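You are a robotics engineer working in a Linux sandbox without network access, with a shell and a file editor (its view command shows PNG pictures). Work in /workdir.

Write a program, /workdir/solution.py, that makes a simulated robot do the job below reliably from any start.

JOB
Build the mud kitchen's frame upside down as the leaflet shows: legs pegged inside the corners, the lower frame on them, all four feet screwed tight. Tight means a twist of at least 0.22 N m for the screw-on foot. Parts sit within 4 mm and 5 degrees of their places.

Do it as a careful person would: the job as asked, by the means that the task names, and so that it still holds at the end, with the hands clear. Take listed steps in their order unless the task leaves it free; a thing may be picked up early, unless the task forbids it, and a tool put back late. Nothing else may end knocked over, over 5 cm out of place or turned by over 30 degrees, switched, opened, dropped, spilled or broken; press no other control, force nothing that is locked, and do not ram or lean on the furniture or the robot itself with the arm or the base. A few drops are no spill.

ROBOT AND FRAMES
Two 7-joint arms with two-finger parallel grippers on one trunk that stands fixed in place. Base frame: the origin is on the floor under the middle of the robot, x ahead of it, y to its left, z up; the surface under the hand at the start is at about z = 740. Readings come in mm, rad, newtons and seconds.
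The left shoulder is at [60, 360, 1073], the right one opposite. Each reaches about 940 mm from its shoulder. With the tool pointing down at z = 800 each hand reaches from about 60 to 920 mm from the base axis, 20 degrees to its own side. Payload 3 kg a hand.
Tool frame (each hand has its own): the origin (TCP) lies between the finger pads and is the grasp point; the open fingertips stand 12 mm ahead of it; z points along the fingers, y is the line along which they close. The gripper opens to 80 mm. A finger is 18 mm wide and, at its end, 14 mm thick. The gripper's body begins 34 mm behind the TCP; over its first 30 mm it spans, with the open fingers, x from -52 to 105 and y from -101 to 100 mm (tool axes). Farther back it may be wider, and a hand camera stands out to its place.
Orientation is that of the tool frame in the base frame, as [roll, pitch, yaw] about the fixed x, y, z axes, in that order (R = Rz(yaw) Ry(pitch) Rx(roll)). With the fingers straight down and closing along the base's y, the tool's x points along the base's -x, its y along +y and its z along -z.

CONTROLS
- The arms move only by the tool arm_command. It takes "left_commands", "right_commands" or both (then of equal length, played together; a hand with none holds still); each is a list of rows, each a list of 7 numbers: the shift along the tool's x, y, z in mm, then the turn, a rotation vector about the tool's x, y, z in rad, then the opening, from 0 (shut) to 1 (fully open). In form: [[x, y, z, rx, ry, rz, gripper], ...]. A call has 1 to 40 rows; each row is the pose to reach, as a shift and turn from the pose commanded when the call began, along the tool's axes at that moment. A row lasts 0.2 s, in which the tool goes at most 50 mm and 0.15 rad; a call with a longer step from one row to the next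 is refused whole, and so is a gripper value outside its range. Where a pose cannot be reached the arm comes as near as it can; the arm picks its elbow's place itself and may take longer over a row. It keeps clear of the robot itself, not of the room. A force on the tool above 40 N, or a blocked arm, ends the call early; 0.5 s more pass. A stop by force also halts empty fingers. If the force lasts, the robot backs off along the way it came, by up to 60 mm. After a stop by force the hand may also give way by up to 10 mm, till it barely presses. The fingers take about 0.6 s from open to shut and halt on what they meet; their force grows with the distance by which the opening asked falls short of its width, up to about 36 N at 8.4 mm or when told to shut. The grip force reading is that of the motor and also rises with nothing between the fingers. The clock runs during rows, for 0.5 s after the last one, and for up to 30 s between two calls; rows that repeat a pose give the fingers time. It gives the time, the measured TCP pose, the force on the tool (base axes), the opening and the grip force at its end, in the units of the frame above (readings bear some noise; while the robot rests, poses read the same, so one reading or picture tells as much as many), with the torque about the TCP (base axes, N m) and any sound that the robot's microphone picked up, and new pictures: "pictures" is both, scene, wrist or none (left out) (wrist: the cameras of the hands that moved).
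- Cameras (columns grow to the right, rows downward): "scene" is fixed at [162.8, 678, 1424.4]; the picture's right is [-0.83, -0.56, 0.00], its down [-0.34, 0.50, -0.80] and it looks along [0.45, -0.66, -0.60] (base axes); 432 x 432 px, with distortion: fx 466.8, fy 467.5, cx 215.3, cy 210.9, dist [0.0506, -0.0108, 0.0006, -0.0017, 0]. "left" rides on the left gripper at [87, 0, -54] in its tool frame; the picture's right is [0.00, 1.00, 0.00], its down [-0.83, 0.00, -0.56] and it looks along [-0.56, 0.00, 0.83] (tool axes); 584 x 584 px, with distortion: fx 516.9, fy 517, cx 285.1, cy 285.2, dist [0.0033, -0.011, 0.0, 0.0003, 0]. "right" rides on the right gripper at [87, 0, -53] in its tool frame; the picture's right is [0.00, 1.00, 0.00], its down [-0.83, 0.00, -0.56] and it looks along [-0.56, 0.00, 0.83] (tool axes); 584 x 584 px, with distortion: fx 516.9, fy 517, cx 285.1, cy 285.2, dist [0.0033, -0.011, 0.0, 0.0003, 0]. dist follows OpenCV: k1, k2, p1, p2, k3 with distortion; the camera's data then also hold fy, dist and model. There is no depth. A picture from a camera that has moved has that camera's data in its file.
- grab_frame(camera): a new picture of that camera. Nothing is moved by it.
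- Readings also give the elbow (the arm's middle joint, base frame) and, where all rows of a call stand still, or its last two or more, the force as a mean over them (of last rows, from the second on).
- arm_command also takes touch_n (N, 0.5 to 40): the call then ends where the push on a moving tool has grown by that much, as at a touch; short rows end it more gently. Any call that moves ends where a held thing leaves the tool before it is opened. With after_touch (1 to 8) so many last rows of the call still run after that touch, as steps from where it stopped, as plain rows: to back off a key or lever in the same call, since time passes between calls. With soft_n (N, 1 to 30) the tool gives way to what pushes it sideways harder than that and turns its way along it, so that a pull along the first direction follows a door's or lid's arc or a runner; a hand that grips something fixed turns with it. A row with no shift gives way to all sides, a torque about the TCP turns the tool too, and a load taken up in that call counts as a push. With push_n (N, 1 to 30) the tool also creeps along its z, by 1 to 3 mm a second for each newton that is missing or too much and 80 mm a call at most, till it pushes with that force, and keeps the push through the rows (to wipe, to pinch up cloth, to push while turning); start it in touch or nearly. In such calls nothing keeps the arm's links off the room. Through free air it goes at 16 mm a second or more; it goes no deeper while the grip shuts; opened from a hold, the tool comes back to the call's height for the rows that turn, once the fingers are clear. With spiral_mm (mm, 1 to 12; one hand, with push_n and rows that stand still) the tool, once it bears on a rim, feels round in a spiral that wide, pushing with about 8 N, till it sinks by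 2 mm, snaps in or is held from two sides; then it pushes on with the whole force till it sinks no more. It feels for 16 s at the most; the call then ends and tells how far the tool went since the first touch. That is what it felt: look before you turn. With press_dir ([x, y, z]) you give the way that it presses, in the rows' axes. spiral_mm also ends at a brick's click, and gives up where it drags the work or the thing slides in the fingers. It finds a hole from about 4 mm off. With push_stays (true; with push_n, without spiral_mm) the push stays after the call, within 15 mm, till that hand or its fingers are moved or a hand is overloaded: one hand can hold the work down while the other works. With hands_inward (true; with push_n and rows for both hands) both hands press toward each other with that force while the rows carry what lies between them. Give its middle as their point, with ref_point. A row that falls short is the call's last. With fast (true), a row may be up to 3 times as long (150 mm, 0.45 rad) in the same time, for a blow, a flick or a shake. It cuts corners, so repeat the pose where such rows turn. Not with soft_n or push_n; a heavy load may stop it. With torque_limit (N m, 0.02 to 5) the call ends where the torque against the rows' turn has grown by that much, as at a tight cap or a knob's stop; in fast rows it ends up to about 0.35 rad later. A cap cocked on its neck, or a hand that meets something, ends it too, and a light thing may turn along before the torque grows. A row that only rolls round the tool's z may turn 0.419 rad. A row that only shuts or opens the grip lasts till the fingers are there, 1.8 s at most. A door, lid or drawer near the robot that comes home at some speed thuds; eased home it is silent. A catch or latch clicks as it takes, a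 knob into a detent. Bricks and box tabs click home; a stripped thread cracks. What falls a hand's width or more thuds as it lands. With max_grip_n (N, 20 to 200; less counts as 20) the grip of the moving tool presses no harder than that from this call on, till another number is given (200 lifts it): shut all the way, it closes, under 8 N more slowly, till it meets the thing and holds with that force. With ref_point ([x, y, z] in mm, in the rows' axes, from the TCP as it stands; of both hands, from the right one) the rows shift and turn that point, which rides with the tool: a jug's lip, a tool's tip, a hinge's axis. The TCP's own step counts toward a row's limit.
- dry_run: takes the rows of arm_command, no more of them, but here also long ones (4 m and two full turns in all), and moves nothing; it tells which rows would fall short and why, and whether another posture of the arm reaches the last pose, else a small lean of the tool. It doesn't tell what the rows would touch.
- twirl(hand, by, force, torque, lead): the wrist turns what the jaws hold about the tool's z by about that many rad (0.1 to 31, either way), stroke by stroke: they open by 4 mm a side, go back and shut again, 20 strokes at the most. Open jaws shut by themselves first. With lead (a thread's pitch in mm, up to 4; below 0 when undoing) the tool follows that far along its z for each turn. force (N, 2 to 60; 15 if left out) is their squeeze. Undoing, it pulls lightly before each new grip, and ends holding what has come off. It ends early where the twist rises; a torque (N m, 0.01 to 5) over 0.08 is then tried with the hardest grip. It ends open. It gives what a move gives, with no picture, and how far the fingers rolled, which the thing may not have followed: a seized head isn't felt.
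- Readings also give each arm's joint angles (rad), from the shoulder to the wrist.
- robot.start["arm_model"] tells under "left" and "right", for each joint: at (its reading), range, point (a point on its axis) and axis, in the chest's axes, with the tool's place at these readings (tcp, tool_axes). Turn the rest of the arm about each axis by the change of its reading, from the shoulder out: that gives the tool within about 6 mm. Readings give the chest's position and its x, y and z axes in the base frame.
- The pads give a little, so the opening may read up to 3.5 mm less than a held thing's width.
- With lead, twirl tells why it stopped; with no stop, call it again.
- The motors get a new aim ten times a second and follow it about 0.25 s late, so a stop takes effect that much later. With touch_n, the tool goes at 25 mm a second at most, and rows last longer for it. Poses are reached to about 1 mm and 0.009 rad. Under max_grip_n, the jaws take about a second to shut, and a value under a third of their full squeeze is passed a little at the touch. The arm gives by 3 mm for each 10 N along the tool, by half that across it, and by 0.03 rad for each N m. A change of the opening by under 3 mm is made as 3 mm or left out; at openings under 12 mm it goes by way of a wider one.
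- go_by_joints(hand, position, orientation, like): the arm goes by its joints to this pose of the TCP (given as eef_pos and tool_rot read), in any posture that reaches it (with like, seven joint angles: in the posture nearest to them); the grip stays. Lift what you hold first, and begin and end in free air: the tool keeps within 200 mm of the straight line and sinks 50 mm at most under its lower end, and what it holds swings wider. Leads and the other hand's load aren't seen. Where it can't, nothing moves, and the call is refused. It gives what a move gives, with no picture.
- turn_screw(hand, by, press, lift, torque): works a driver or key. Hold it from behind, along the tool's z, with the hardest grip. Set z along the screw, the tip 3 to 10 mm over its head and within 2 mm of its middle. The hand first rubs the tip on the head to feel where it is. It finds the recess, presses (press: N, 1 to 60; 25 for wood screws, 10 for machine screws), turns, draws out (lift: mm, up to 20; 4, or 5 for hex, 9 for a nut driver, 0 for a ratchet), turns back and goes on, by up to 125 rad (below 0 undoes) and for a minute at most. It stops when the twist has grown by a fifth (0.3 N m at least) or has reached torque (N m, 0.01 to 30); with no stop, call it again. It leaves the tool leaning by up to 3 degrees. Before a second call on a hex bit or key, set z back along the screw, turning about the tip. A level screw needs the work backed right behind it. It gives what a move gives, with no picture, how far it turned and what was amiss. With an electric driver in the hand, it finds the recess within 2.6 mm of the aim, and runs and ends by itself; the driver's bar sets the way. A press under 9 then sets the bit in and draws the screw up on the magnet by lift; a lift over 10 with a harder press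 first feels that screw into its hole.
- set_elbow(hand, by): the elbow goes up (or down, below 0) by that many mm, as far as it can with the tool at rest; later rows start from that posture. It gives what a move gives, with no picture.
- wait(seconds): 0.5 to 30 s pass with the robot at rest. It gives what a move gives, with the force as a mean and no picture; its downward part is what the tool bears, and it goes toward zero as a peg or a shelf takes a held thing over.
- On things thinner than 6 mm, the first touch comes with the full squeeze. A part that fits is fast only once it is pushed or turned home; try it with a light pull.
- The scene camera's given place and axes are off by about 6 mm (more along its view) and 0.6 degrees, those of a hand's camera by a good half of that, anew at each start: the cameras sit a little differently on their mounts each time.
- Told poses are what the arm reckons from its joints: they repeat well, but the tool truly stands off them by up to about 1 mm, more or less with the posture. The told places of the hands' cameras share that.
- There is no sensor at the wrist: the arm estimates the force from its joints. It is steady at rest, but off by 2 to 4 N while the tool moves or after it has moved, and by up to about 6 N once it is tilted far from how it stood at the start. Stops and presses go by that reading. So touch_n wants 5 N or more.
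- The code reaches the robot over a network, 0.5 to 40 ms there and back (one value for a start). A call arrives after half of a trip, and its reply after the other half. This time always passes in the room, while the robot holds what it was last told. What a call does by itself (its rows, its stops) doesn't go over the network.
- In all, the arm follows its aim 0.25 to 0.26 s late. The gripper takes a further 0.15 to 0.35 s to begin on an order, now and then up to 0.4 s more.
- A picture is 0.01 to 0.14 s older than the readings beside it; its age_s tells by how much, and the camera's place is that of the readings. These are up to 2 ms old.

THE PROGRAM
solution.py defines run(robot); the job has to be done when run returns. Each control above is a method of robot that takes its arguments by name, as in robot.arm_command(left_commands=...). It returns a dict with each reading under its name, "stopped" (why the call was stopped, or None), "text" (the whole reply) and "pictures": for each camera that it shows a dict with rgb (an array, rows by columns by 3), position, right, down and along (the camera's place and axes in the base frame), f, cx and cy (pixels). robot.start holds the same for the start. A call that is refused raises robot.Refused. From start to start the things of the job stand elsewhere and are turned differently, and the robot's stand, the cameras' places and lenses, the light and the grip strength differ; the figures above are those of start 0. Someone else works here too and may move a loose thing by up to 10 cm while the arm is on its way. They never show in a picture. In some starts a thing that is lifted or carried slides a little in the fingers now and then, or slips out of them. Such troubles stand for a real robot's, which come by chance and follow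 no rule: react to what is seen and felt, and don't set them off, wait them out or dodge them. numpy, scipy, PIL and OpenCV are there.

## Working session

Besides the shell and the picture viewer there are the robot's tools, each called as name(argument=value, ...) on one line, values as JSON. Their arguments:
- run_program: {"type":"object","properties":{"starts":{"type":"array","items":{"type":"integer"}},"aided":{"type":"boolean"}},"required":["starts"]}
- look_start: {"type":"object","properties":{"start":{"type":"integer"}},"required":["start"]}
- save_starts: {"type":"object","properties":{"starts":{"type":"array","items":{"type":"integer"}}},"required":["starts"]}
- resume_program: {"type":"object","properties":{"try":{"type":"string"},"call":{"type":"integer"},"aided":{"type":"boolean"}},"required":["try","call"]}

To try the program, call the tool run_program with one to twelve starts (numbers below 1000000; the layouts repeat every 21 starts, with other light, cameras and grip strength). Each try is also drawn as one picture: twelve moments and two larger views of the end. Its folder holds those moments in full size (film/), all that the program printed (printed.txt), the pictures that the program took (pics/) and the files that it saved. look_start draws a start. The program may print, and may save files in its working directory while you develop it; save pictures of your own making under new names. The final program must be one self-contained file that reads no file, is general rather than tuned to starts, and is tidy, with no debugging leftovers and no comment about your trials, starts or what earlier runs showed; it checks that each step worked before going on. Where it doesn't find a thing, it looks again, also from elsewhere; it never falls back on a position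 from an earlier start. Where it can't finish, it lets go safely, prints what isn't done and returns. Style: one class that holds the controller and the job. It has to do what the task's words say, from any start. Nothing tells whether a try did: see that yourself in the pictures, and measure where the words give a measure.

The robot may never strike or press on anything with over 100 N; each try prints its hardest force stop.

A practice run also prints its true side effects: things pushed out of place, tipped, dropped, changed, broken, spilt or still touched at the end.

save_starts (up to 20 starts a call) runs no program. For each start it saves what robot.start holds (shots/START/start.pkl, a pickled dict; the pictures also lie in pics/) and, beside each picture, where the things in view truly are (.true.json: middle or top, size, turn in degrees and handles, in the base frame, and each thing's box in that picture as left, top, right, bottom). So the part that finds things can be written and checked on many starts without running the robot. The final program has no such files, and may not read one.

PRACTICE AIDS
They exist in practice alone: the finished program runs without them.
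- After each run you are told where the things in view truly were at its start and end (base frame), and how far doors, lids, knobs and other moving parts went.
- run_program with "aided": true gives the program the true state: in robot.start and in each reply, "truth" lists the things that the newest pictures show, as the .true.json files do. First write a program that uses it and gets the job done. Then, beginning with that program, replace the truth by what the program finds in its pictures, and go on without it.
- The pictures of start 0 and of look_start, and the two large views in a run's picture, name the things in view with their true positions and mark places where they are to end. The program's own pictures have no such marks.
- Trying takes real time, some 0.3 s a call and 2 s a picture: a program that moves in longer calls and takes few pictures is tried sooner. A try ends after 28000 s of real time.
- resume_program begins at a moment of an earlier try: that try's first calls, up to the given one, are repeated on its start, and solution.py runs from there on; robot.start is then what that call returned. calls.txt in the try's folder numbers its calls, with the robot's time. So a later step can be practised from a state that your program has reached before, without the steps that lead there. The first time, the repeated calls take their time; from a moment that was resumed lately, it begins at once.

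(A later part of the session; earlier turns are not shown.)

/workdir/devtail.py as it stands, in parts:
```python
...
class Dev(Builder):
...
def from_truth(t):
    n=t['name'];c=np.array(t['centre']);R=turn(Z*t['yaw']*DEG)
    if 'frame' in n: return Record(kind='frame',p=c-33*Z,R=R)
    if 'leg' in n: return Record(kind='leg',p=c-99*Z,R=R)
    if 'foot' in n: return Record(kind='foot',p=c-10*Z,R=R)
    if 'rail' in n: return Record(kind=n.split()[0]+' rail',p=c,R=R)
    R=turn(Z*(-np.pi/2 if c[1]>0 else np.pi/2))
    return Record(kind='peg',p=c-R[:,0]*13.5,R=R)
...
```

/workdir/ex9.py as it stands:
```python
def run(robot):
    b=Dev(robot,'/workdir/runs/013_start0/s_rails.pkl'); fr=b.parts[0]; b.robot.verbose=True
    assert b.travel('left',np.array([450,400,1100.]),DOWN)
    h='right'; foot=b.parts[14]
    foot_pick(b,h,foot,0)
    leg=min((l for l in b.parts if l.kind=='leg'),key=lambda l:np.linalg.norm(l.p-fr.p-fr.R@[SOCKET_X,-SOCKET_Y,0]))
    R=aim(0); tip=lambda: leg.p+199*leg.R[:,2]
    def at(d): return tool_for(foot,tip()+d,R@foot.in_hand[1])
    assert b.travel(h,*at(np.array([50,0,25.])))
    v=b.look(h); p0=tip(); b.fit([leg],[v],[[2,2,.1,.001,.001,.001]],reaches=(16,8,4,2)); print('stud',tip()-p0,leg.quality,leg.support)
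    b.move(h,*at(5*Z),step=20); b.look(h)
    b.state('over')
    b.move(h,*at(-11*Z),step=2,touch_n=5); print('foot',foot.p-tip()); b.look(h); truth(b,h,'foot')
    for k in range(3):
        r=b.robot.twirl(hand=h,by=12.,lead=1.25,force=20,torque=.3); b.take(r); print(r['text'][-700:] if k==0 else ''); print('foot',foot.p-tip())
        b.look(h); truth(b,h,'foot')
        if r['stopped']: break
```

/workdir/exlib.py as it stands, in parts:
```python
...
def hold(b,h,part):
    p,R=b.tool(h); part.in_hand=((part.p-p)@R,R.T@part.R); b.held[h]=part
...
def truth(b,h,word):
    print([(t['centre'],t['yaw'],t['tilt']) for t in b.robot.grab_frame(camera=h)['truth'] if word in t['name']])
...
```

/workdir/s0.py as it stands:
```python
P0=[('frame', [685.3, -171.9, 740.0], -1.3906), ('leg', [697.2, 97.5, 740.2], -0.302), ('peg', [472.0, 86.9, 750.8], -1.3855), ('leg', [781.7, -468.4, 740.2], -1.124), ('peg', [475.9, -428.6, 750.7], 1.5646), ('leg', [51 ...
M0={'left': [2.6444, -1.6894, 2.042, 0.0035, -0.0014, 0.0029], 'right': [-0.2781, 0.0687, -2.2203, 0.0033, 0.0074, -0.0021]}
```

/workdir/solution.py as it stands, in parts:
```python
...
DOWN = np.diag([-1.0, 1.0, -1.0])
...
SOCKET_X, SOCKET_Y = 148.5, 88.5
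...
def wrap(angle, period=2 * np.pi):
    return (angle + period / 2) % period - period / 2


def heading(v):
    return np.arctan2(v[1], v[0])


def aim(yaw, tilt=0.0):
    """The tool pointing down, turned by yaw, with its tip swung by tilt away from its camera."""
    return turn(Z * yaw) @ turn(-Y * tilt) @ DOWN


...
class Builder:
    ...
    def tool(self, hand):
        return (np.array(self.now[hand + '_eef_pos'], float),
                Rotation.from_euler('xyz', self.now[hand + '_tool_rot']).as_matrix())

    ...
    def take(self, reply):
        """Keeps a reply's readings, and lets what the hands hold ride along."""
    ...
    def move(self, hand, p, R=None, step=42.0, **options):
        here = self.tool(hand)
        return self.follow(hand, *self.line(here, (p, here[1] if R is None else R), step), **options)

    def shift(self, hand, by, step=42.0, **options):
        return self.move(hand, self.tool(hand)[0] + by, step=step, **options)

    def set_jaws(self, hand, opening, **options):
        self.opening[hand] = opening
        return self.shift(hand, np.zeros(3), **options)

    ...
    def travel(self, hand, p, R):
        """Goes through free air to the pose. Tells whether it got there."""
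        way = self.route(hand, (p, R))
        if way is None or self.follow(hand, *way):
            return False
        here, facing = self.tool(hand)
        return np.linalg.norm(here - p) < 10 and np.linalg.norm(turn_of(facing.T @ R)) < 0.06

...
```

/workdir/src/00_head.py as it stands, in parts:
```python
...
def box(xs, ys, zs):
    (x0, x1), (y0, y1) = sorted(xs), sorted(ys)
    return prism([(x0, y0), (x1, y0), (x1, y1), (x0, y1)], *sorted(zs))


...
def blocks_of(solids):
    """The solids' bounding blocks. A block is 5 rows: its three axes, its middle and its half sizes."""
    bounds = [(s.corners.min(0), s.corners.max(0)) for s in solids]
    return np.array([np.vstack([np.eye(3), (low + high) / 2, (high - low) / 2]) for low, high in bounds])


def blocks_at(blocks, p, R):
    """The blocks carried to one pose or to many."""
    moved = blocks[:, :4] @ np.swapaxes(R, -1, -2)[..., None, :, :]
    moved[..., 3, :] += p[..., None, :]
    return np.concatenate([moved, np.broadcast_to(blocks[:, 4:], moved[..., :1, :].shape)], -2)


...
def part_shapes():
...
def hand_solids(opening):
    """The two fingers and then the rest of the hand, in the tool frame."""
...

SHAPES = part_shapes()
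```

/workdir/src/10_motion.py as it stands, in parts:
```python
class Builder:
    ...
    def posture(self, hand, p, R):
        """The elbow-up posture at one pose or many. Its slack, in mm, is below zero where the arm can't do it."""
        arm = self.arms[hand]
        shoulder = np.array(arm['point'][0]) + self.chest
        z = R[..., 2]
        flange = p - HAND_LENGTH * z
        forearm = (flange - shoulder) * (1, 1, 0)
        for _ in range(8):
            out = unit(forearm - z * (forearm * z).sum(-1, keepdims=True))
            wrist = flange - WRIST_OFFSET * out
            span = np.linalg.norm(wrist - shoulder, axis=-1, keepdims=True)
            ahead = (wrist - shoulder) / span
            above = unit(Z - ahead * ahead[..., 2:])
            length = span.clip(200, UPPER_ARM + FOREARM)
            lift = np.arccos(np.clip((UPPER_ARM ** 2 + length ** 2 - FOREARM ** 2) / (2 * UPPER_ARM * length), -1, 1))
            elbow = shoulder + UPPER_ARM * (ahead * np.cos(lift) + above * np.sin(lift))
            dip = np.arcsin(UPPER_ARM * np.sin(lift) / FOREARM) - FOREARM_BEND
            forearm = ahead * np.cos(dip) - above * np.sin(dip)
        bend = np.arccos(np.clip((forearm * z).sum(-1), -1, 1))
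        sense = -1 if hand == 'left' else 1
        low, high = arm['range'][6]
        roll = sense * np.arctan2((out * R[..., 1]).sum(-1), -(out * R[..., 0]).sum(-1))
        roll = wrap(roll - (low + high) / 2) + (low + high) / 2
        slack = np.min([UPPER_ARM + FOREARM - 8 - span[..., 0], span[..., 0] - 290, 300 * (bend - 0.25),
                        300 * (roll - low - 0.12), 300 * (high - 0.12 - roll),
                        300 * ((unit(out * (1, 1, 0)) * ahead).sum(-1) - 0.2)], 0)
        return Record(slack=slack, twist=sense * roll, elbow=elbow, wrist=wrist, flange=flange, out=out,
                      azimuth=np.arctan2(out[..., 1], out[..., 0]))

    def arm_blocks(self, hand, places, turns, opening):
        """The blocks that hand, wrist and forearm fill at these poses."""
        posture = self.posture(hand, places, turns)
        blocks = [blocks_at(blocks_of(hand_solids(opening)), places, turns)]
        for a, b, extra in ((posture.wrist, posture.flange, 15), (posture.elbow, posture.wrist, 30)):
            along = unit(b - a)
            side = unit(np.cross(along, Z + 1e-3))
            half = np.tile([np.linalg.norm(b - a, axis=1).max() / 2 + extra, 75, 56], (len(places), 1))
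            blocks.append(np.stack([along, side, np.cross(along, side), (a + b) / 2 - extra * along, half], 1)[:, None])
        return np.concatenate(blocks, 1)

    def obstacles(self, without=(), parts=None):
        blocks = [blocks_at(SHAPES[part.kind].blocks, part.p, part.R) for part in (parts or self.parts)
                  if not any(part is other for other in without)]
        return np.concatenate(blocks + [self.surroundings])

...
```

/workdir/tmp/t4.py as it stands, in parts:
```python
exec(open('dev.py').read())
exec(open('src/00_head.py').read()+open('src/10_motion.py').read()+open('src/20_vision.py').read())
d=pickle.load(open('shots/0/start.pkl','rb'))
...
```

View /workdir/tmp/a.png

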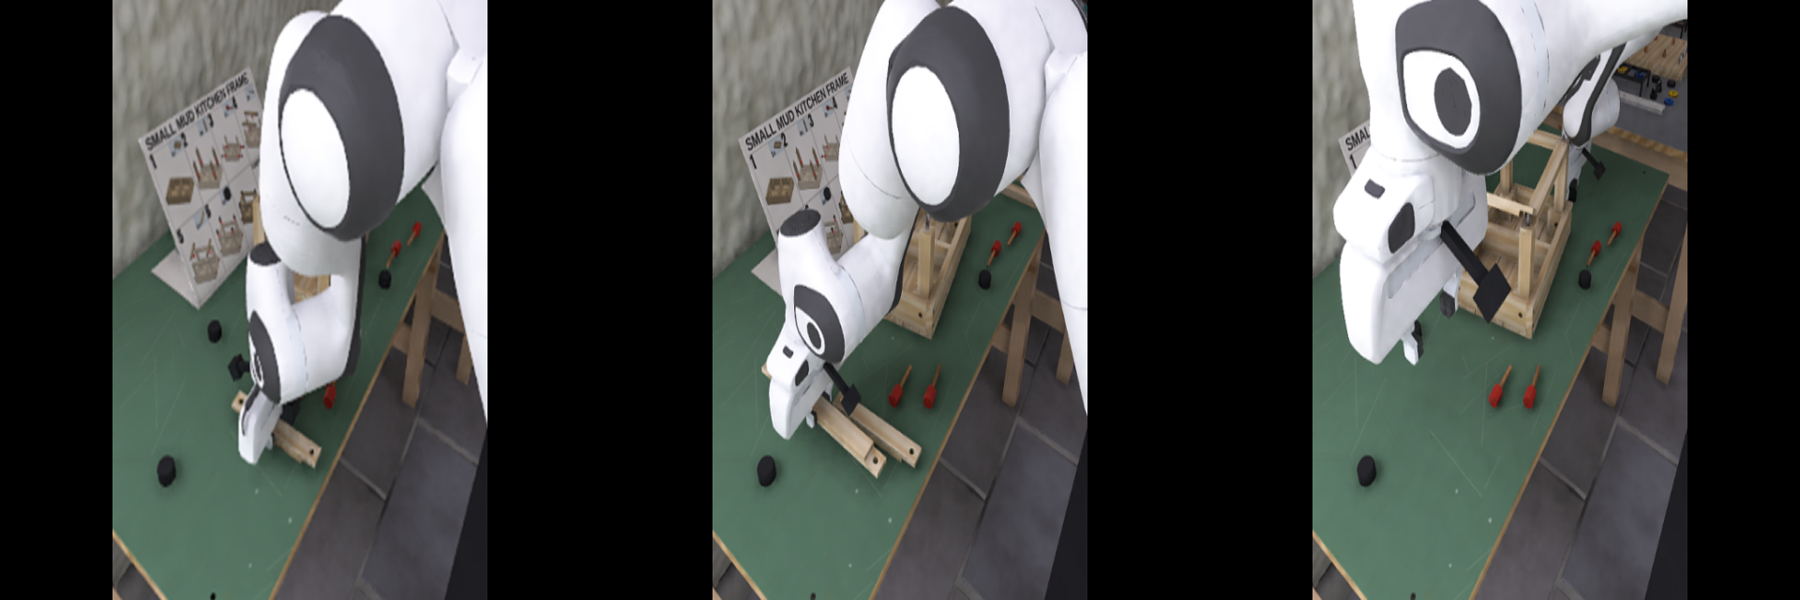

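```bash
cd /workdir && python3 - <<'E'
s=open('src/10_motion.py').read()
old=s[s.index("    def arm_blocks("):s.index("    def obstacles(")]
new='''    def arm_blocks(self, hand, places, turns, opening):
        """The blocks that hand, wrist and forearm fill at these poses."""
        posture = self.posture(hand, places, turns)
        inward = np.cross(posture.out, turns[..., 2]) * (-1 if hand == 'left' else 1)
        blocks = [blocks_at(blocks_of(hand_solids(opening)), places, turns)]
        for shape_blocks, along in ((WRIST_BLOCKS, posture.out), (FOREARM_BLOCKS, posture.forearm)):
            blocks.append(blocks_at(shape_blocks, posture.wrist, np.stack([along, inward, np.cross(along, inward)], -1)))
        return np.concatenate(blocks, 1)

'''
s=s.replace(old,new).replace("elbow=elbow, wrist=wrist, flange=flange, out=out,","forearm=forearm, wrist=wrist, out=out,")
open('src/10_motion.py','w').write(s)
s=open('src/00_head.py').read()
s=s.replace("SHAPES = part_shapes()\n","""SHAPES = part_shapes()
WRIST_BLOCKS = blocks_of([box((-50, 90), (-54, 54), (-54, 54))])
FOREARM_BLOCKS = blocks_of([box((-130, 50), (30, 134), (-52, 52)), box((-270, -130), (-30, 115), (-56, 56)),
                            box((-440, -220), (-85, 85), (-60, 130))])
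""")
open('src/00_head.py','w').write(s)
s=open('ex9.py').read()
open('ex9.py','w').write(s.replace("b.parts[14]","b.parts[15]"))
E
cat src/*.py devtail.py s0.py exlib.py ex9.py > solution.py
```

```text
(no output)
```

resume_program(try="013_start0", call=141, aided=true)

```text
start 0: the program ran to its end; ended at 372 s after 23 calls; force stops 0; side effects: none; picture: runs/015_start0/film.png
truly, at the start (base frame, mm): upturned top frame middle [685.0, -171.0, 773.0], turned -80.0 degrees; pine leg middle [697.0, 98.0, 839.0], turned -18.0 degrees; red locking peg middle [474.0, 74.0, 751.0], turned -4.0 degrees; pine leg middle [781.0, -468.0, 839.0], turned -64.0 degrees; red locking peg middle [475.0, -414.0, 751.0], turned -15.0 degrees; pine leg middle [510.0, -527.0, 839.0], turned -164.0 degrees; red locking peg middle [499.0, -314.0, 751.0], turned -13.0 degrees; pine leg middle [545.0, 367.0, 839.0], turned -10.0 degrees; red locking peg middle [536.0, 115.0, 751.0], turned -11.0 degrees; long lower rail middle [639.0, 277.0, 749.0], turned 0.0 degrees; short lower rail middle [536.0, 217.0, 749.0], turned -176.0 degrees; long lower rail middle [594.0, -588.0, 749.0], turned 0.0 degrees; short lower rail middle [582.0, -675.0, 749.0], turned 2.0 degrees; screw-on foot middle [784.0, 143.0, 750.0], turned -59.0 degrees; screw-on foot middle [655.0, -490.0, 750.0], turned 143.0 degrees; screw-on foot middle [486.0, -231.0, 750.0], turned -150.0 degrees
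truly, at the end (base frame, mm): upturned top frame middle [684.0, -172.0, 773.0], turned -80.0 degrees; red locking peg middle [474.0, 74.0, 751.0], turned -4.0 degrees; pine leg middle [798.0, -301.0, 849.0], turned -80.0 degrees; red locking peg middle [475.0, -414.0, 751.0], turned -15.0 degrees; pine leg middle [624.0, -333.0, 849.0], turned 100.0 degrees; red locking peg middle [499.0, -314.0, 751.0], turned -13.0 degrees; pine leg middle [570.0, -42.0, 850.0], turned -80.0 degrees; red locking peg middle [536.0, 115.0, 751.0], turned -11.0 degrees; long lower rail middle [597.0, -188.0, 929.0], turned -80.0 degrees; short lower rail middle [658.0, -28.0, 940.0], turned 9.0 degrees; long lower rail middle [772.0, -154.0, 929.0], turned 100.0 degrees; short lower rail middle [712.0, -317.0, 929.0], turned 11.0 degrees; screw-on foot middle [784.0, 143.0, 750.0], turned -59.0 degrees; screw-on foot middle [655.0, -490.0, 750.0], turned 143.0 degrees; screw-on foot middle [624.0, -333.0, 949.0], turned -49.0 degrees; screw-on foot middle [675.0, 393.0, 750.0], turned 50.0 degrees
foot [-0.26  0.22 -0.03] 0.9342105263157895
   #145 212s arm_c r n6 p[486.6, -231.5, 756.5] F[0.2, 0.7, 0.7] T[-0.02, -0.01, -0.04] w50.4 {'touch_n': 15}  
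w 32.5
in hand [-0.05 -0.47 15.73] [-0.09  0.19 15.99] [ 0.01  0.22 -0.  ] 1.0
stud [-0.76  3.29 -0.02] 0.691358024691358 56
STATE over call 152
   #153 220s arm_c r n9 p[624.9, -334.4, 961.5] F[0.3, 0.1, 0.8] T[0.03, 0.11, 0.01] w32.5 {'touch_n': 5} stopped in row 6 (right hand): the force on the tool changed by as muc 
foot [ 0.67 -0.09 -1.31]
[([784.0, 143.0, 750.0], -59.0, 0), ([655.0, -490.0, 750.0], 143.0, 0), ([624.0, -333.0, 956.0], -150.0, 0)]
   #156 273s twirl r n0 p[623.7, -334.2, 959.3] F[-0.1, 1.1, -0.4] T[-0.01, 0.02, 0.08] w51.0 {'hand': 'right', 'by': 12.0, 'lead': 1.25, 'force': 20, 'torque': 0.3}  {'fingers rolled': 12.008, 'strokes': 6}
mean force: [-1.27, 0.27, -1.88]
left_ft_torque: [0.23, 0.07, -0.2]
left_grip_width: 50.4
left_finger_force: 0.1
left_joint angles: [-0.007, -0.496, -0.086, 2.491, -0.045, 1.15, -0.068]
left_elbow: [-17.9, 365.9, 1389.9]
right_eef_pos: [623.7, -334.2, 959.3]
right_tool_rot: [-3.128, 0.0, -2.578]
right_contact_force: [-0.1, 1.1, -0.4]
right_mean force: [-0.18, 1.14, -0.47]
right_ft_torque: [-0.01, 0.02, 0.08]
right_grip_width: 51.0
right_finger_force: 0.1
right_joint angles: [0.002, 0.183, 0.047, 2.143, -0.03, 0.81, -0.494]
right_elbow: [199.0, -356.1, 1369.1]
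chest position: [-0.1, -0.0, 1073.0]
chest axes: [[1.0, 0.0, 0.0], [0.0, 1.0, 0.0], [0.0, 0.0, 1.0]]
fingers rolled: 12.008
strokes: 6
foot [-0.56 -0.11 -3.51]
[([784.0, 143.0, 750.0], -59.0, 0), ([655.0, -490.0, 750.0], 143.0, 0), ([624.0, -333.0, 954.0], -115.0, 0)]
   #159 328s twirl r n0 p[622.7, -333.2, 956.7] F[0.3, 1.0, 0.5] T[-0.14, 0.06, -0.05] w51.0 {'hand': 'right', 'by': 12.0, 'lead': 1.25, 'force': 20, 'torque': 0.3}  {'fingers rolled': 12.008, 'strokes': 6}

foot [-1.49  0.72 -6.11]
[([784.0, 143.0, 750.0], -59.0, 0), ([655.0, -490.0, 750.0], 143.0, 0), ([624.0, -333.0, 951.0], -81.0, 0)]
   #162 372s twirl r n0 p[621.7, -334.6, 955.2] F[0.1, 0.7, -0.3] T[0.05, 0.01, 0.02] w51.0 {'hand': 'right', 'by': 12.0, 'lead': 1.25, 'force': 20, 'torque': 0.3}  {'fingers rolled': 12.008, 'strokes': 5}

foot [-2.41 -0.85 -7.61]
[([784.0, 143.0, 750.0], -59.0, 0), ([655.0, -490.0, 750.0], 143.0, 0), ([624.0, -333.0, 949.0], -49.0, 0)]
```

```bash
cd /workdir && cut -c1-260 $(ls -d runs/*|tail -1)/printed.txt | head -9; ls $(ls -d runs/*|tail -1) | tr '\n' ' '
```

```text
foot [-0.26  0.22 -0.03] 0.9342105263157895
   #145 212s arm_c r n6 p[486.6, -231.5, 756.5] F[0.2, 0.7, 0.7] T[-0.02, -0.01, -0.04] w50.4 {'touch_n': 15}  
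w 32.5
in hand [-0.05 -0.47 15.73] [-0.09  0.19 15.99] [ 0.01  0.22 -0.  ] 1.0
stud [-0.76  3.29 -0.02] 0.691358024691358 56
STATE over call 152
   #153 220s arm_c r n9 p[624.9, -334.4, 961.5] F[0.3, 0.1, 0.8] T[0.03, 0.11, 0.01] w32.5 {'touch_n': 5} stopped in row 6 (right hand): the force on the tool changed by as muc 
foot [ 0.67 -0.09 -1.31]
[([784.0, 143.0, 750.0], -59.0, 0), ([655.0, -490.0, 750.0], 143.0, 0), ([624.0, -333.0, 956.0], -150.0, 0)]
calls.txt film film.png pics printed.txt s_over.pkl solution.py v0144.pkl v0148.pkl v0150.pkl v0152.pkl v0154.pkl v0157.pkl v0160.pkl v0163.pkl 
```

```bash
cd /workdir && cat > ex10.py <<'E'
def run(robot):
    b=Dev(robot,'/workdir/runs/015_start0/s_over.pkl'); b.robot.n=164; h='right'; b.held[h]=None
    t=time.time()
    r=b.robot.twirl(hand=h,by=12.,lead=1.25,force=20,torque=.35); b.take(r); print(r['text'][:200],time.time()-t)
    truth(b,h,'foot')
    b.set_jaws(h,0); b.robot.verbose=2
    for k in range(14):
        p,R=b.tool(h); r=b.robot.arm_command(right_commands=[[0,0,0,0,0,.03,0],[0,0,0,0,0,.03,0]]); b.take(r)
        if k%3==2: print([(t['yaw']) for t in b.robot.r.grab_frame(camera=h)['truth'] if 'foot' in t['name'] and t['centre'][2]>900], r['right_tool_rot'])
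E
cat src/*.py devtail.py s0.py exlib.py ex10.py > solution.py; tail -3 runs/015_start0/calls.txt
```

```text
162 371.6 s twirl
163 371.6 s grab_frame
164 371.7 s grab_frame
```

resume_program(try="015_start0", call=164, aided=true)

```text
start 0: the program ran to its end; ended at 413 s after 21 calls; force stops 0; side effects: fr foot2 is still touched; picture: runs/016_start0/film.png
truly, at the start (base frame, mm): upturned top frame middle [685.0, -171.0, 773.0], turned -80.0 degrees; pine leg middle [697.0, 98.0, 839.0], turned -18.0 degrees; red locking peg middle [474.0, 74.0, 751.0], turned -4.0 degrees; pine leg middle [781.0, -468.0, 839.0], turned -64.0 degrees; red locking peg middle [475.0, -414.0, 751.0], turned -15.0 degrees; pine leg middle [510.0, -527.0, 839.0], turned -164.0 degrees; red locking peg middle [499.0, -314.0, 751.0], turned -13.0 degrees; pine leg middle [545.0, 367.0, 839.0], turned -10.0 degrees; red locking peg middle [536.0, 115.0, 751.0], turned -11.0 degrees; long lower rail middle [639.0, 277.0, 749.0], turned 0.0 degrees; short lower rail middle [536.0, 217.0, 749.0], turned -176.0 degrees; long lower rail middle [594.0, -588.0, 749.0], turned 0.0 degrees; short lower rail middle [582.0, -675.0, 749.0], turned 2.0 degrees; screw-on foot middle [784.0, 143.0, 750.0], turned -59.0 degrees; screw-on foot middle [655.0, -490.0, 750.0], turned 143.0 degrees; screw-on foot middle [486.0, -231.0, 750.0], turned -150.0 degrees
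truly, at the end (base frame, mm): upturned top frame middle [684.0, -172.0, 773.0], turned -80.0 degrees; red locking peg middle [474.0, 74.0, 751.0], turned -4.0 degrees; pine leg middle [797.0, -302.0, 849.0], turned -80.0 degrees; red locking peg middle [475.0, -414.0, 751.0], turned -15.0 degrees; pine leg middle [623.0, -333.0, 850.0], turned 98.0 degrees; red locking peg middle [499.0, -314.0, 751.0], turned -13.0 degrees; pine leg middle [572.0, -41.0, 850.0], turned -80.0 degrees; red locking peg middle [536.0, 115.0, 751.0], turned -11.0 degrees; long lower rail middle [598.0, -186.0, 929.0], turned -81.0 degrees; short lower rail middle [662.0, -27.0, 940.0], turned 8.0 degrees; long lower rail middle [772.0, -156.0, 929.0], turned 100.0 degrees; short lower rail middle [711.0, -318.0, 929.0], turned 10.0 degrees; screw-on foot middle [784.0, 143.0, 750.0], turned -59.0 degrees; screw-on foot middle [655.0, -490.0, 750.0], turned 143.0 degrees; screw-on foot middle [623.0, -334.0, 948.0], turned 151.0 degrees; screw-on foot middle [675.0, 393.0, 750.0], turned 50.0 degrees
   #165 399s twirl r n0 p[621.2, -333.8, 954.4] F[0.0, -0.2, 0.2] T[0.04, 0.01, 0.02] w51.0 {'hand': 'right', 'by': 12.0, 'lead': 1.25, 'force': 20, 'torque': 0.35} the twist at the wrist rose to the torque asked for {'fingers rolled': 2.461, 'strokes': 3}
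clock: 398.8
left_eef_pos: [451.7, 400.3, 1099.5]
left_tool_rot: [-3.141, -0.004, 3.138]
left_contact_force: [-1.1, 1.2, -0.5]
left_mean force: [-1.12, 1.25, -0.47]
left_ft_torque: [-0.1, 0.1, -0.12]
 41.39102339744568
[([784.0, 143.0, 750.0], -59.0, 0), ([655.0, -490.0, 750.0], 143.0, 0), ([623.0, -334.0, 948.0], 153.0, 0)]
   #168 401s arm_c r n2 p[621.1, -333.8, 954.5] F[-0.1, 0.2, -0.9] T[-0.1, 0.13, 0.42] w32.8   
   #169 402s arm_c r n2 p[621.0, -333.9, 954.5] F[1.7, 0.1, -0.7] T[-0.05, 0.24, 0.58] w32.8   
   #170 403s arm_c r n2 p[621.2, -334.0, 954.5] F[1.3, 1.6, 0.3] T[-0.14, 0.16, 0.62] w33.0   
[152.0] [-3.135, 0.005, 2.773]
   #171 404s arm_c r n2 p[621.3, -334.0, 954.5] F[1.0, 1.0, -0.4] T[0.0, 0.17, 0.63] w33.0   
   #172 405s arm_c r n2 p[621.2, -333.9, 954.5] F[1.3, 0.5, 0.4] T[0.08, 0.17, 0.6] w33.3   
   #173 406s arm_c r n2 p[621.3, -333.9, 954.5] F[-0.3, 0.4, -0.6] T[-0.02, -0.06, 0.59] w33.3   
[151.0] [-3.135, 0.011, 2.683]
   #174 407s arm_c r n2 p[621.4, -333.9, 954.5] F[1.0, 0.8, -0.8] T[-0.03, 0.03, 0.48] w33.3   
   #175 408s arm_c r n2 p[621.4, -333.9, 954.5] F[1.5, 0.8, -0.5] T[0.02, 0.02, 0.44] w33.3   
   #176 409s arm_c r n2 p[621.5, -333.9, 954.5] F[-0.2, 0.1, -0.7] T[0.07, -0.15, 0.44] w33.3   
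[151.0] [-3.138, 0.007, 2.583]
   #177 410s arm_c r n2 p[621.5, -333.8, 954.5] F[-0.3, 1.5, -1.4] T[-0.03, -0.1, 0.42] w33.0   
   #178 410s arm_c r n2 p[621.5, -333.7, 954.5] F[1.0, 1.3, -1.0] T[-0.14, 0.09, 0.33] w33.0   
   #179 411s arm_c r n2 p[621.5, -333.6, 954.5] F[0.3, 1.8, -0.1] T[-0.17, 0.12, 0.32] w32.8   
[151.0] [-3.14, 0.007, 2.492]
   #180 412s arm_c r n2 p[621.4, -333.5, 954.5] F[0.2, 1.5, -0.5] T[-0.17, 0.14, 0.47] w32.8   
   #181 413s arm_c r n2 p[621.3, -333.3, 954.5] F[-0.1, 0.8, -0.6] T[-0.03, 0.07, 0.44] w32.8
```

```bash
cd /workdir && cut -c1-360 $(ls -d runs/*|tail -1)/printed.txt | head -9
```

```text
   #165 399s twirl r n0 p[621.2, -333.8, 954.4] F[0.0, -0.2, 0.2] T[0.04, 0.01, 0.02] w51.0 {'hand': 'right', 'by': 12.0, 'lead': 1.25, 'force': 20, 'torque': 0.35} the twist at the wrist rose to the torque asked for {'fingers rolled': 2.461, 'strokes': 3}
clock: 398.8
left_eef_pos: [451.7, 400.3, 1099.5]
left_tool_rot: [-3.141, -0.004, 3.138]
left_contact_force: [-1.1, 1.2, -0.5]
left_mean force: [-1.12, 1.25, -0.47]
left_ft_torque: [-0.1, 0.1, -0.12]
 41.39102339744568
[([784.0, 143.0, 750.0], -59.0, 0), ([655.0, -490.0, 750.0], 143.0, 0), ([623.0, -334.0, 948.0], 153.0, 0)]
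```

```bash
cd /workdir && cat > ex11.py <<'E'
def run(robot):
    b=Dev(robot,'/workdir/runs/015_start0/s_over.pkl'); h='right'; fr=b.parts[0]; foot=b.held[h]; b.robot.verbose=2
    leg=min((l for l in b.parts if l.kind=='leg'),key=lambda l:np.linalg.norm(l.p-fr.p-fr.R@[SOCKET_X,-SOCKET_Y,0])); tip=leg.p+199*leg.R[:,2]
    def cmd(rows,**k):
        r=b.robot.arm_command(right_commands=rows,**k); b.take(r); print('   foot',foot.p-tip,'q7',r['right_joint angles'][6]); return r
    def roll(a,g,z=0,a0=0): n=int(abs(a-a0)/.41)+1; return [[0,0,z*(i+1)/n,0,0,a0+(a-a0)*(i+1)/n,g] for i in range(n)]
    print(b.now['right_joint angles'])
    cmd([[0,0,0,0,0,.1,0]])
    q=b.now['right_joint angles'][6]
    b.robot.verbose=1
    for e in ((2,0),(0,3),(-3,0),(0,-4)):
        b.move(h,b.tool(h)[0]+tip+[*e,2]-foot.p,step=5); print(e,foot.p-tip)
        cmd([[0,0,0,0,0,0,0]]*8,push_n=5)
        b.shift(h,8*Z,step=4)
    b.robot.verbose=2
    cmd(roll(-3.45-q,0))
    b.move(h,b.tool(h)[0]+tip+[0,0,1]-foot.p,step=5)
    t=time.time()
    cmd(roll(5.3,0),push_n=4,max_grip_n=20,torque_limit=.2); truth(b,h,'foot')
    for k in range(9):
        cmd([[0,0,0,0,0,0,.55]]+roll(-3.45-b.now['right_joint angles'][6],.55,1.05))
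        r=cmd([[0,0,0,0,0,0,0]]+roll(5.3,0),torque_limit=.2)
        if r['stopped']: break
    print(time.time()-t); truth(b,h,'foot')
    r=b.robot.twirl(hand=h,by=4.,lead=1.25,force=20,torque=.4); b.take(r); truth(b,h,'foot');print(time.time()-t)
E
cat src/*.py devtail.py s0.py exlib.py ex11.py > solution.py
```

```text
(no output)
```

resume_program(try="015_start0", call=152, aided=true)

```text
start 0: the program ran to its end; ended at 271 s after 22 calls; force stops 0; side effects: none; picture: runs/017_start0/film.png
truly, at the start (base frame, mm): upturned top frame middle [685.0, -171.0, 773.0], turned -80.0 degrees; pine leg middle [697.0, 98.0, 839.0], turned -18.0 degrees; red locking peg middle [474.0, 74.0, 751.0], turned -4.0 degrees; pine leg middle [781.0, -468.0, 839.0], turned -64.0 degrees; red locking peg middle [475.0, -414.0, 751.0], turned -15.0 degrees; pine leg middle [510.0, -527.0, 839.0], turned -164.0 degrees; red locking peg middle [499.0, -314.0, 751.0], turned -13.0 degrees; pine leg middle [545.0, 367.0, 839.0], turned -10.0 degrees; red locking peg middle [536.0, 115.0, 751.0], turned -11.0 degrees; long lower rail middle [639.0, 277.0, 749.0], turned 0.0 degrees; short lower rail middle [536.0, 217.0, 749.0], turned -176.0 degrees; long lower rail middle [594.0, -588.0, 749.0], turned 0.0 degrees; short lower rail middle [582.0, -675.0, 749.0], turned 2.0 degrees; screw-on foot middle [784.0, 143.0, 750.0], turned -59.0 degrees; screw-on foot middle [655.0, -490.0, 750.0], turned 143.0 degrees; screw-on foot middle [486.0, -231.0, 750.0], turned -150.0 degrees
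truly, at the end (base frame, mm): upturned top frame middle [683.0, -173.0, 773.0], turned -79.0 degrees; pine leg middle [742.0, -10.0, 849.0], turned -79.0 degrees; red locking peg middle [474.0, 74.0, 751.0], turned -4.0 degrees; pine leg middle [798.0, -301.0, 849.0], turned -79.0 degrees; red locking peg middle [475.0, -414.0, 751.0], turned -15.0 degrees; pine leg middle [625.0, -336.0, 850.0], turned 101.0 degrees; red locking peg middle [499.0, -314.0, 751.0], turned -13.0 degrees; pine leg middle [568.0, -45.0, 850.0], turned -79.0 degrees; red locking peg middle [536.0, 115.0, 751.0], turned -11.0 degrees; long lower rail middle [597.0, -190.0, 929.0], turned -79.0 degrees; short lower rail middle [655.0, -30.0, 940.0], turned 9.0 degrees; long lower rail middle [770.0, -155.0, 929.0], turned 101.0 degrees; short lower rail middle [712.0, -318.0, 929.0], turned 11.0 degrees; screw-on foot middle [784.0, 143.0, 750.0], turned -59.0 degrees; screw-on foot middle [655.0, -490.0, 750.0], turned 143.0 degrees; screw-on foot middle [625.0, -335.0, 954.0], turned -54.0 degrees
[0.093, 0.175, -0.047, 2.128, 0.017, 0.838, 0.038]
   #153 219s arm_c r n1 p[624.8, -333.3, 968.1] F[0.9, 1.8, -0.5] T[0.01, 0.05, -0.01] w32.5   
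   foot [0.59 1.03 5.29] q7 0.136
(2, 0) [ 1.79 -0.67  1.69]
   #155 222s arm_c r n8 p[626.1, -335.0, 961.6] F[0.6, 0.2, 4.8] T[0.12, 0.14, 0.12] w32.5 {'push_n': 5}  
   foot [ 1.89 -0.67 -1.21] q7 0.131
(0, 3) [-0.38  1.73  2.59]
   #158 226s arm_c r n8 p[624.4, -332.3, 961.6] F[0.2, -1.4, 4.0] T[-0.25, 0.09, -0.04] w32.5 {'push_n': 5}  
   foot [ 0.19  1.87 -1.21] q7 0.148
(-3, 0) [-2.85  0.89  2.69]
   #161 230s arm_c r n8 p[621.7, -334.0, 961.7] F[0.7, 0.2, 5.4] T[0.21, 0.15, 0.12] w32.5 {'push_n': 5}  
   foot [-2.49  0.34 -1.11] q7 0.131
(0, -4) [-0.95 -2.97  2.8 ]
   #164 234s arm_c r n8 p[624.1, -337.3, 961.7] F[0.3, 3.0, 6.3] T[0.16, 0.21, 0.03] w32.5 {'push_n': 5}  
   foot [-0.09 -2.81 -1.1 ] q7 0.115
   #166 238s arm_c r n9 p[623.8, -337.3, 967.6] F[2.0, 3.8, -0.7] T[0.04, 0.11, -0.52] w32.8   
   foot [-0.44 -3.37  4.79] q7 -3.398
   #167 239s arm_c r n2 p[624.4, -336.2, 967.4] F[-0.7, -1.5, 6.6] T[-0.1, 0.14, -0.35] w32.5   
   #168 244s arm_c r n13 p[624.4, -335.0, 962.8] F[0.9, 0.7, 5.2] T[-0.11, 0.16, 0.07] w32.8 {'push_n': 4, 'max_grip_n': 20, 'torque_limit': 0.2}  
   foot [ 0.26 -1.11 -0.01] q7 1.834
[([784.0, 143.0, 750.0], -59.0, 0), ([655.0, -490.0, 750.0], 143.0, 0), ([625.0, -334.0, 955.0], -93.0, 1)]
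   #170 248s arm_c r n14 p[624.6, -334.9, 960.1] F[0.2, 0.9, 0.4] T[-0.15, 0.05, -0.1] w43.7   
   foot [ 0.29 -0.96 -2.71] q7 -3.382
   #171 252s arm_c r n14 p[624.3, -334.6, 959.6] F[1.4, -0.4, -0.3] T[0.13, 0.12, -0.03] w32.8 {'torque_limit': 0.2} stopped in row 7 (right hand): the torque grew by the amount asked; th 
   foot [-0.05 -0.45 -3.21] q7 -1.745
30.582847356796265
[([784.0, 143.0, 750.0], -59.0, 0), ([655.0, -490.0, 750.0], 143.0, 0), ([624.0, -334.0, 955.0], 173.0, 0)]
   #173 271s twirl r n0 p[623.5, -336.0, 958.4] F[0.3, 1.5, 0.3] T[0.0, 0.02, 0.07] w50.7 {'hand': 'right', 'by': 4.0, 'lead': 1.25, 'force': 20, 'torque': 0.4}  {'fingers rolled': 3.997, 'strokes': 3}
[([784.0, 143.0, 750.0], -59.0, 0), ([655.0, -490.0, 750.0], 143.0, 0), ([625.0, -335.0, 954.0], -54.0, 0)]
64.77265310287476
```

```bash
cd /workdir && cut -c1-230 $(ls -d runs/*|tail -1)/printed.txt | head -28
```

```text
[0.093, 0.175, -0.047, 2.128, 0.017, 0.838, 0.038]
   #153 219s arm_c r n1 p[624.8, -333.3, 968.1] F[0.9, 1.8, -0.5] T[0.01, 0.05, -0.01] w32.5   
   foot [0.59 1.03 5.29] q7 0.136
(2, 0) [ 1.79 -0.67  1.69]
   #155 222s arm_c r n8 p[626.1, -335.0, 961.6] F[0.6, 0.2, 4.8] T[0.12, 0.14, 0.12] w32.5 {'push_n': 5}  
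   foot [ 1.89 -0.67 -1.21] q7 0.131
(0, 3) [-0.38  1.73  2.59]
   #158 226s arm_c r n8 p[624.4, -332.3, 961.6] F[0.2, -1.4, 4.0] T[-0.25, 0.09, -0.04] w32.5 {'push_n': 5}  
   foot [ 0.19  1.87 -1.21] q7 0.148
(-3, 0) [-2.85  0.89  2.69]
   #161 230s arm_c r n8 p[621.7, -334.0, 961.7] F[0.7, 0.2, 5.4] T[0.21, 0.15, 0.12] w32.5 {'push_n': 5}  
   foot [-2.49  0.34 -1.11] q7 0.131
(0, -4) [-0.95 -2.97  2.8 ]
   #164 234s arm_c r n8 p[624.1, -337.3, 961.7] F[0.3, 3.0, 6.3] T[0.16, 0.21, 0.03] w32.5 {'push_n': 5}  
   foot [-0.09 -2.81 -1.1 ] q7 0.115
   #166 238s arm_c r n9 p[623.8, -337.3, 967.6] F[2.0, 3.8, -0.7] T[0.04, 0.11, -0.52] w32.8   
   foot [-0.44 -3.37  4.79] q7 -3.398
   #167 239s arm_c r n2 p[624.4, -336.2, 967.4] F[-0.7, -1.5, 6.6] T[-0.1, 0.14, -0.35] w32.5   
   #168 244s arm_c r n13 p[624.4, -335.0, 962.8] F[0.9, 0.7, 5.2] T[-0.11, 0.16, 0.07] w32.8 {'push_n': 4, 'max_grip_n': 20, 'torque_limit': 0.2}  
   foot [ 0.26 -1.11 -0.01] q7 1.834
[([784.0, 143.0, 750.0], -59.0, 0), ([655.0, -490.0, 750.0], 143.0, 0), ([625.0, -334.0, 955.0], -93.0, 1)]
   #170 248s arm_c r n14 p[624.6, -334.9, 960.1] F[0.2, 0.9, 0.4] T[-0.15, 0.05, -0.1] w43.7   
   foot [ 0.29 -0.96 -2.71] q7 -3.382
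   #171 252s arm_c r n14 p[624.3, -334.6, 959.6] F[1.4, -0.4, -0.3] T[0.13, 0.12, -0.03] w32.8 {'torque_limit': 0.2} stopped in row 7 (right hand): the torque grew by the amount asked; th 
   foot [-0.05 -0.45 -3.21] q7 -1.745
30.582847356796265
[([784.0, 143.0, 750.0], -59.0, 0), ([655.0, -490.0, 750.0], 143.0, 0), ([624.0, -334.0, 955.0], 173.0, 0)]
   #173 271s twirl r n0 p[623.5, -336.0, 958.4] F[0.3, 1.5, 0.3] T[0.0, 0.02, 0.07] w50.7 {'hand': 'right', 'by': 4.0, 'lead': 1.25, 'force': 20, 'torque': 0.4}  {'fingers rolled': 3.997, 'strokes': 3}
```

```bash
cd /workdir && cat > ex12.py <<'E'
def run(robot):
    t=time.time(); b=Dev(robot); b.robot.verbose=2
    T=[t for t in robot.start['truth']]; b.parts=[from_truth(t) for t in T if 'leaflet' not in t['name']]; fr=b.parts[0]
    h='left'; lift=35 if fr.p[1]>-20 else 0
    assert b.travel('right',np.array([400,-480,1100.]),DOWN)
    b.opening[h]=50
    yaw=wrap(heading(fr.R[:,1]),np.pi); R=aim(yaw)
    assert b.travel(h,fr.p+120*Z,R)
    b.move(h,fr.p+52*Z,R,step=15,touch_n=15); b.set_jaws(h,0); hold(b,h,fr)
    b.shift(h,lift*Z,step=10); b.take(b.robot.wait(seconds=1)); truth(b,h,'frame')
    b.move(h,np.array([620,0,792.+lift]),aim(yaw/2),step=15); truth(b,h,'frame')
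    b.move(h,np.array([620,0,792.+lift]),aim(0),step=15); truth(b,h,'frame')
    b.shift(h,-lift*Z,step=10); b.set_jaws(h,50); b.held[h]=None; b.shift(h,150*Z)
    print(time.time()-t,time.ctime(t))
    print([t for t in b.robot.grab_frame(camera=h)['truth'] if 'leaflet' in t['name']])
E
cat src/*.py devtail.py s0.py exlib.py ex12.py > solution.py
```

```text
(no output)
```

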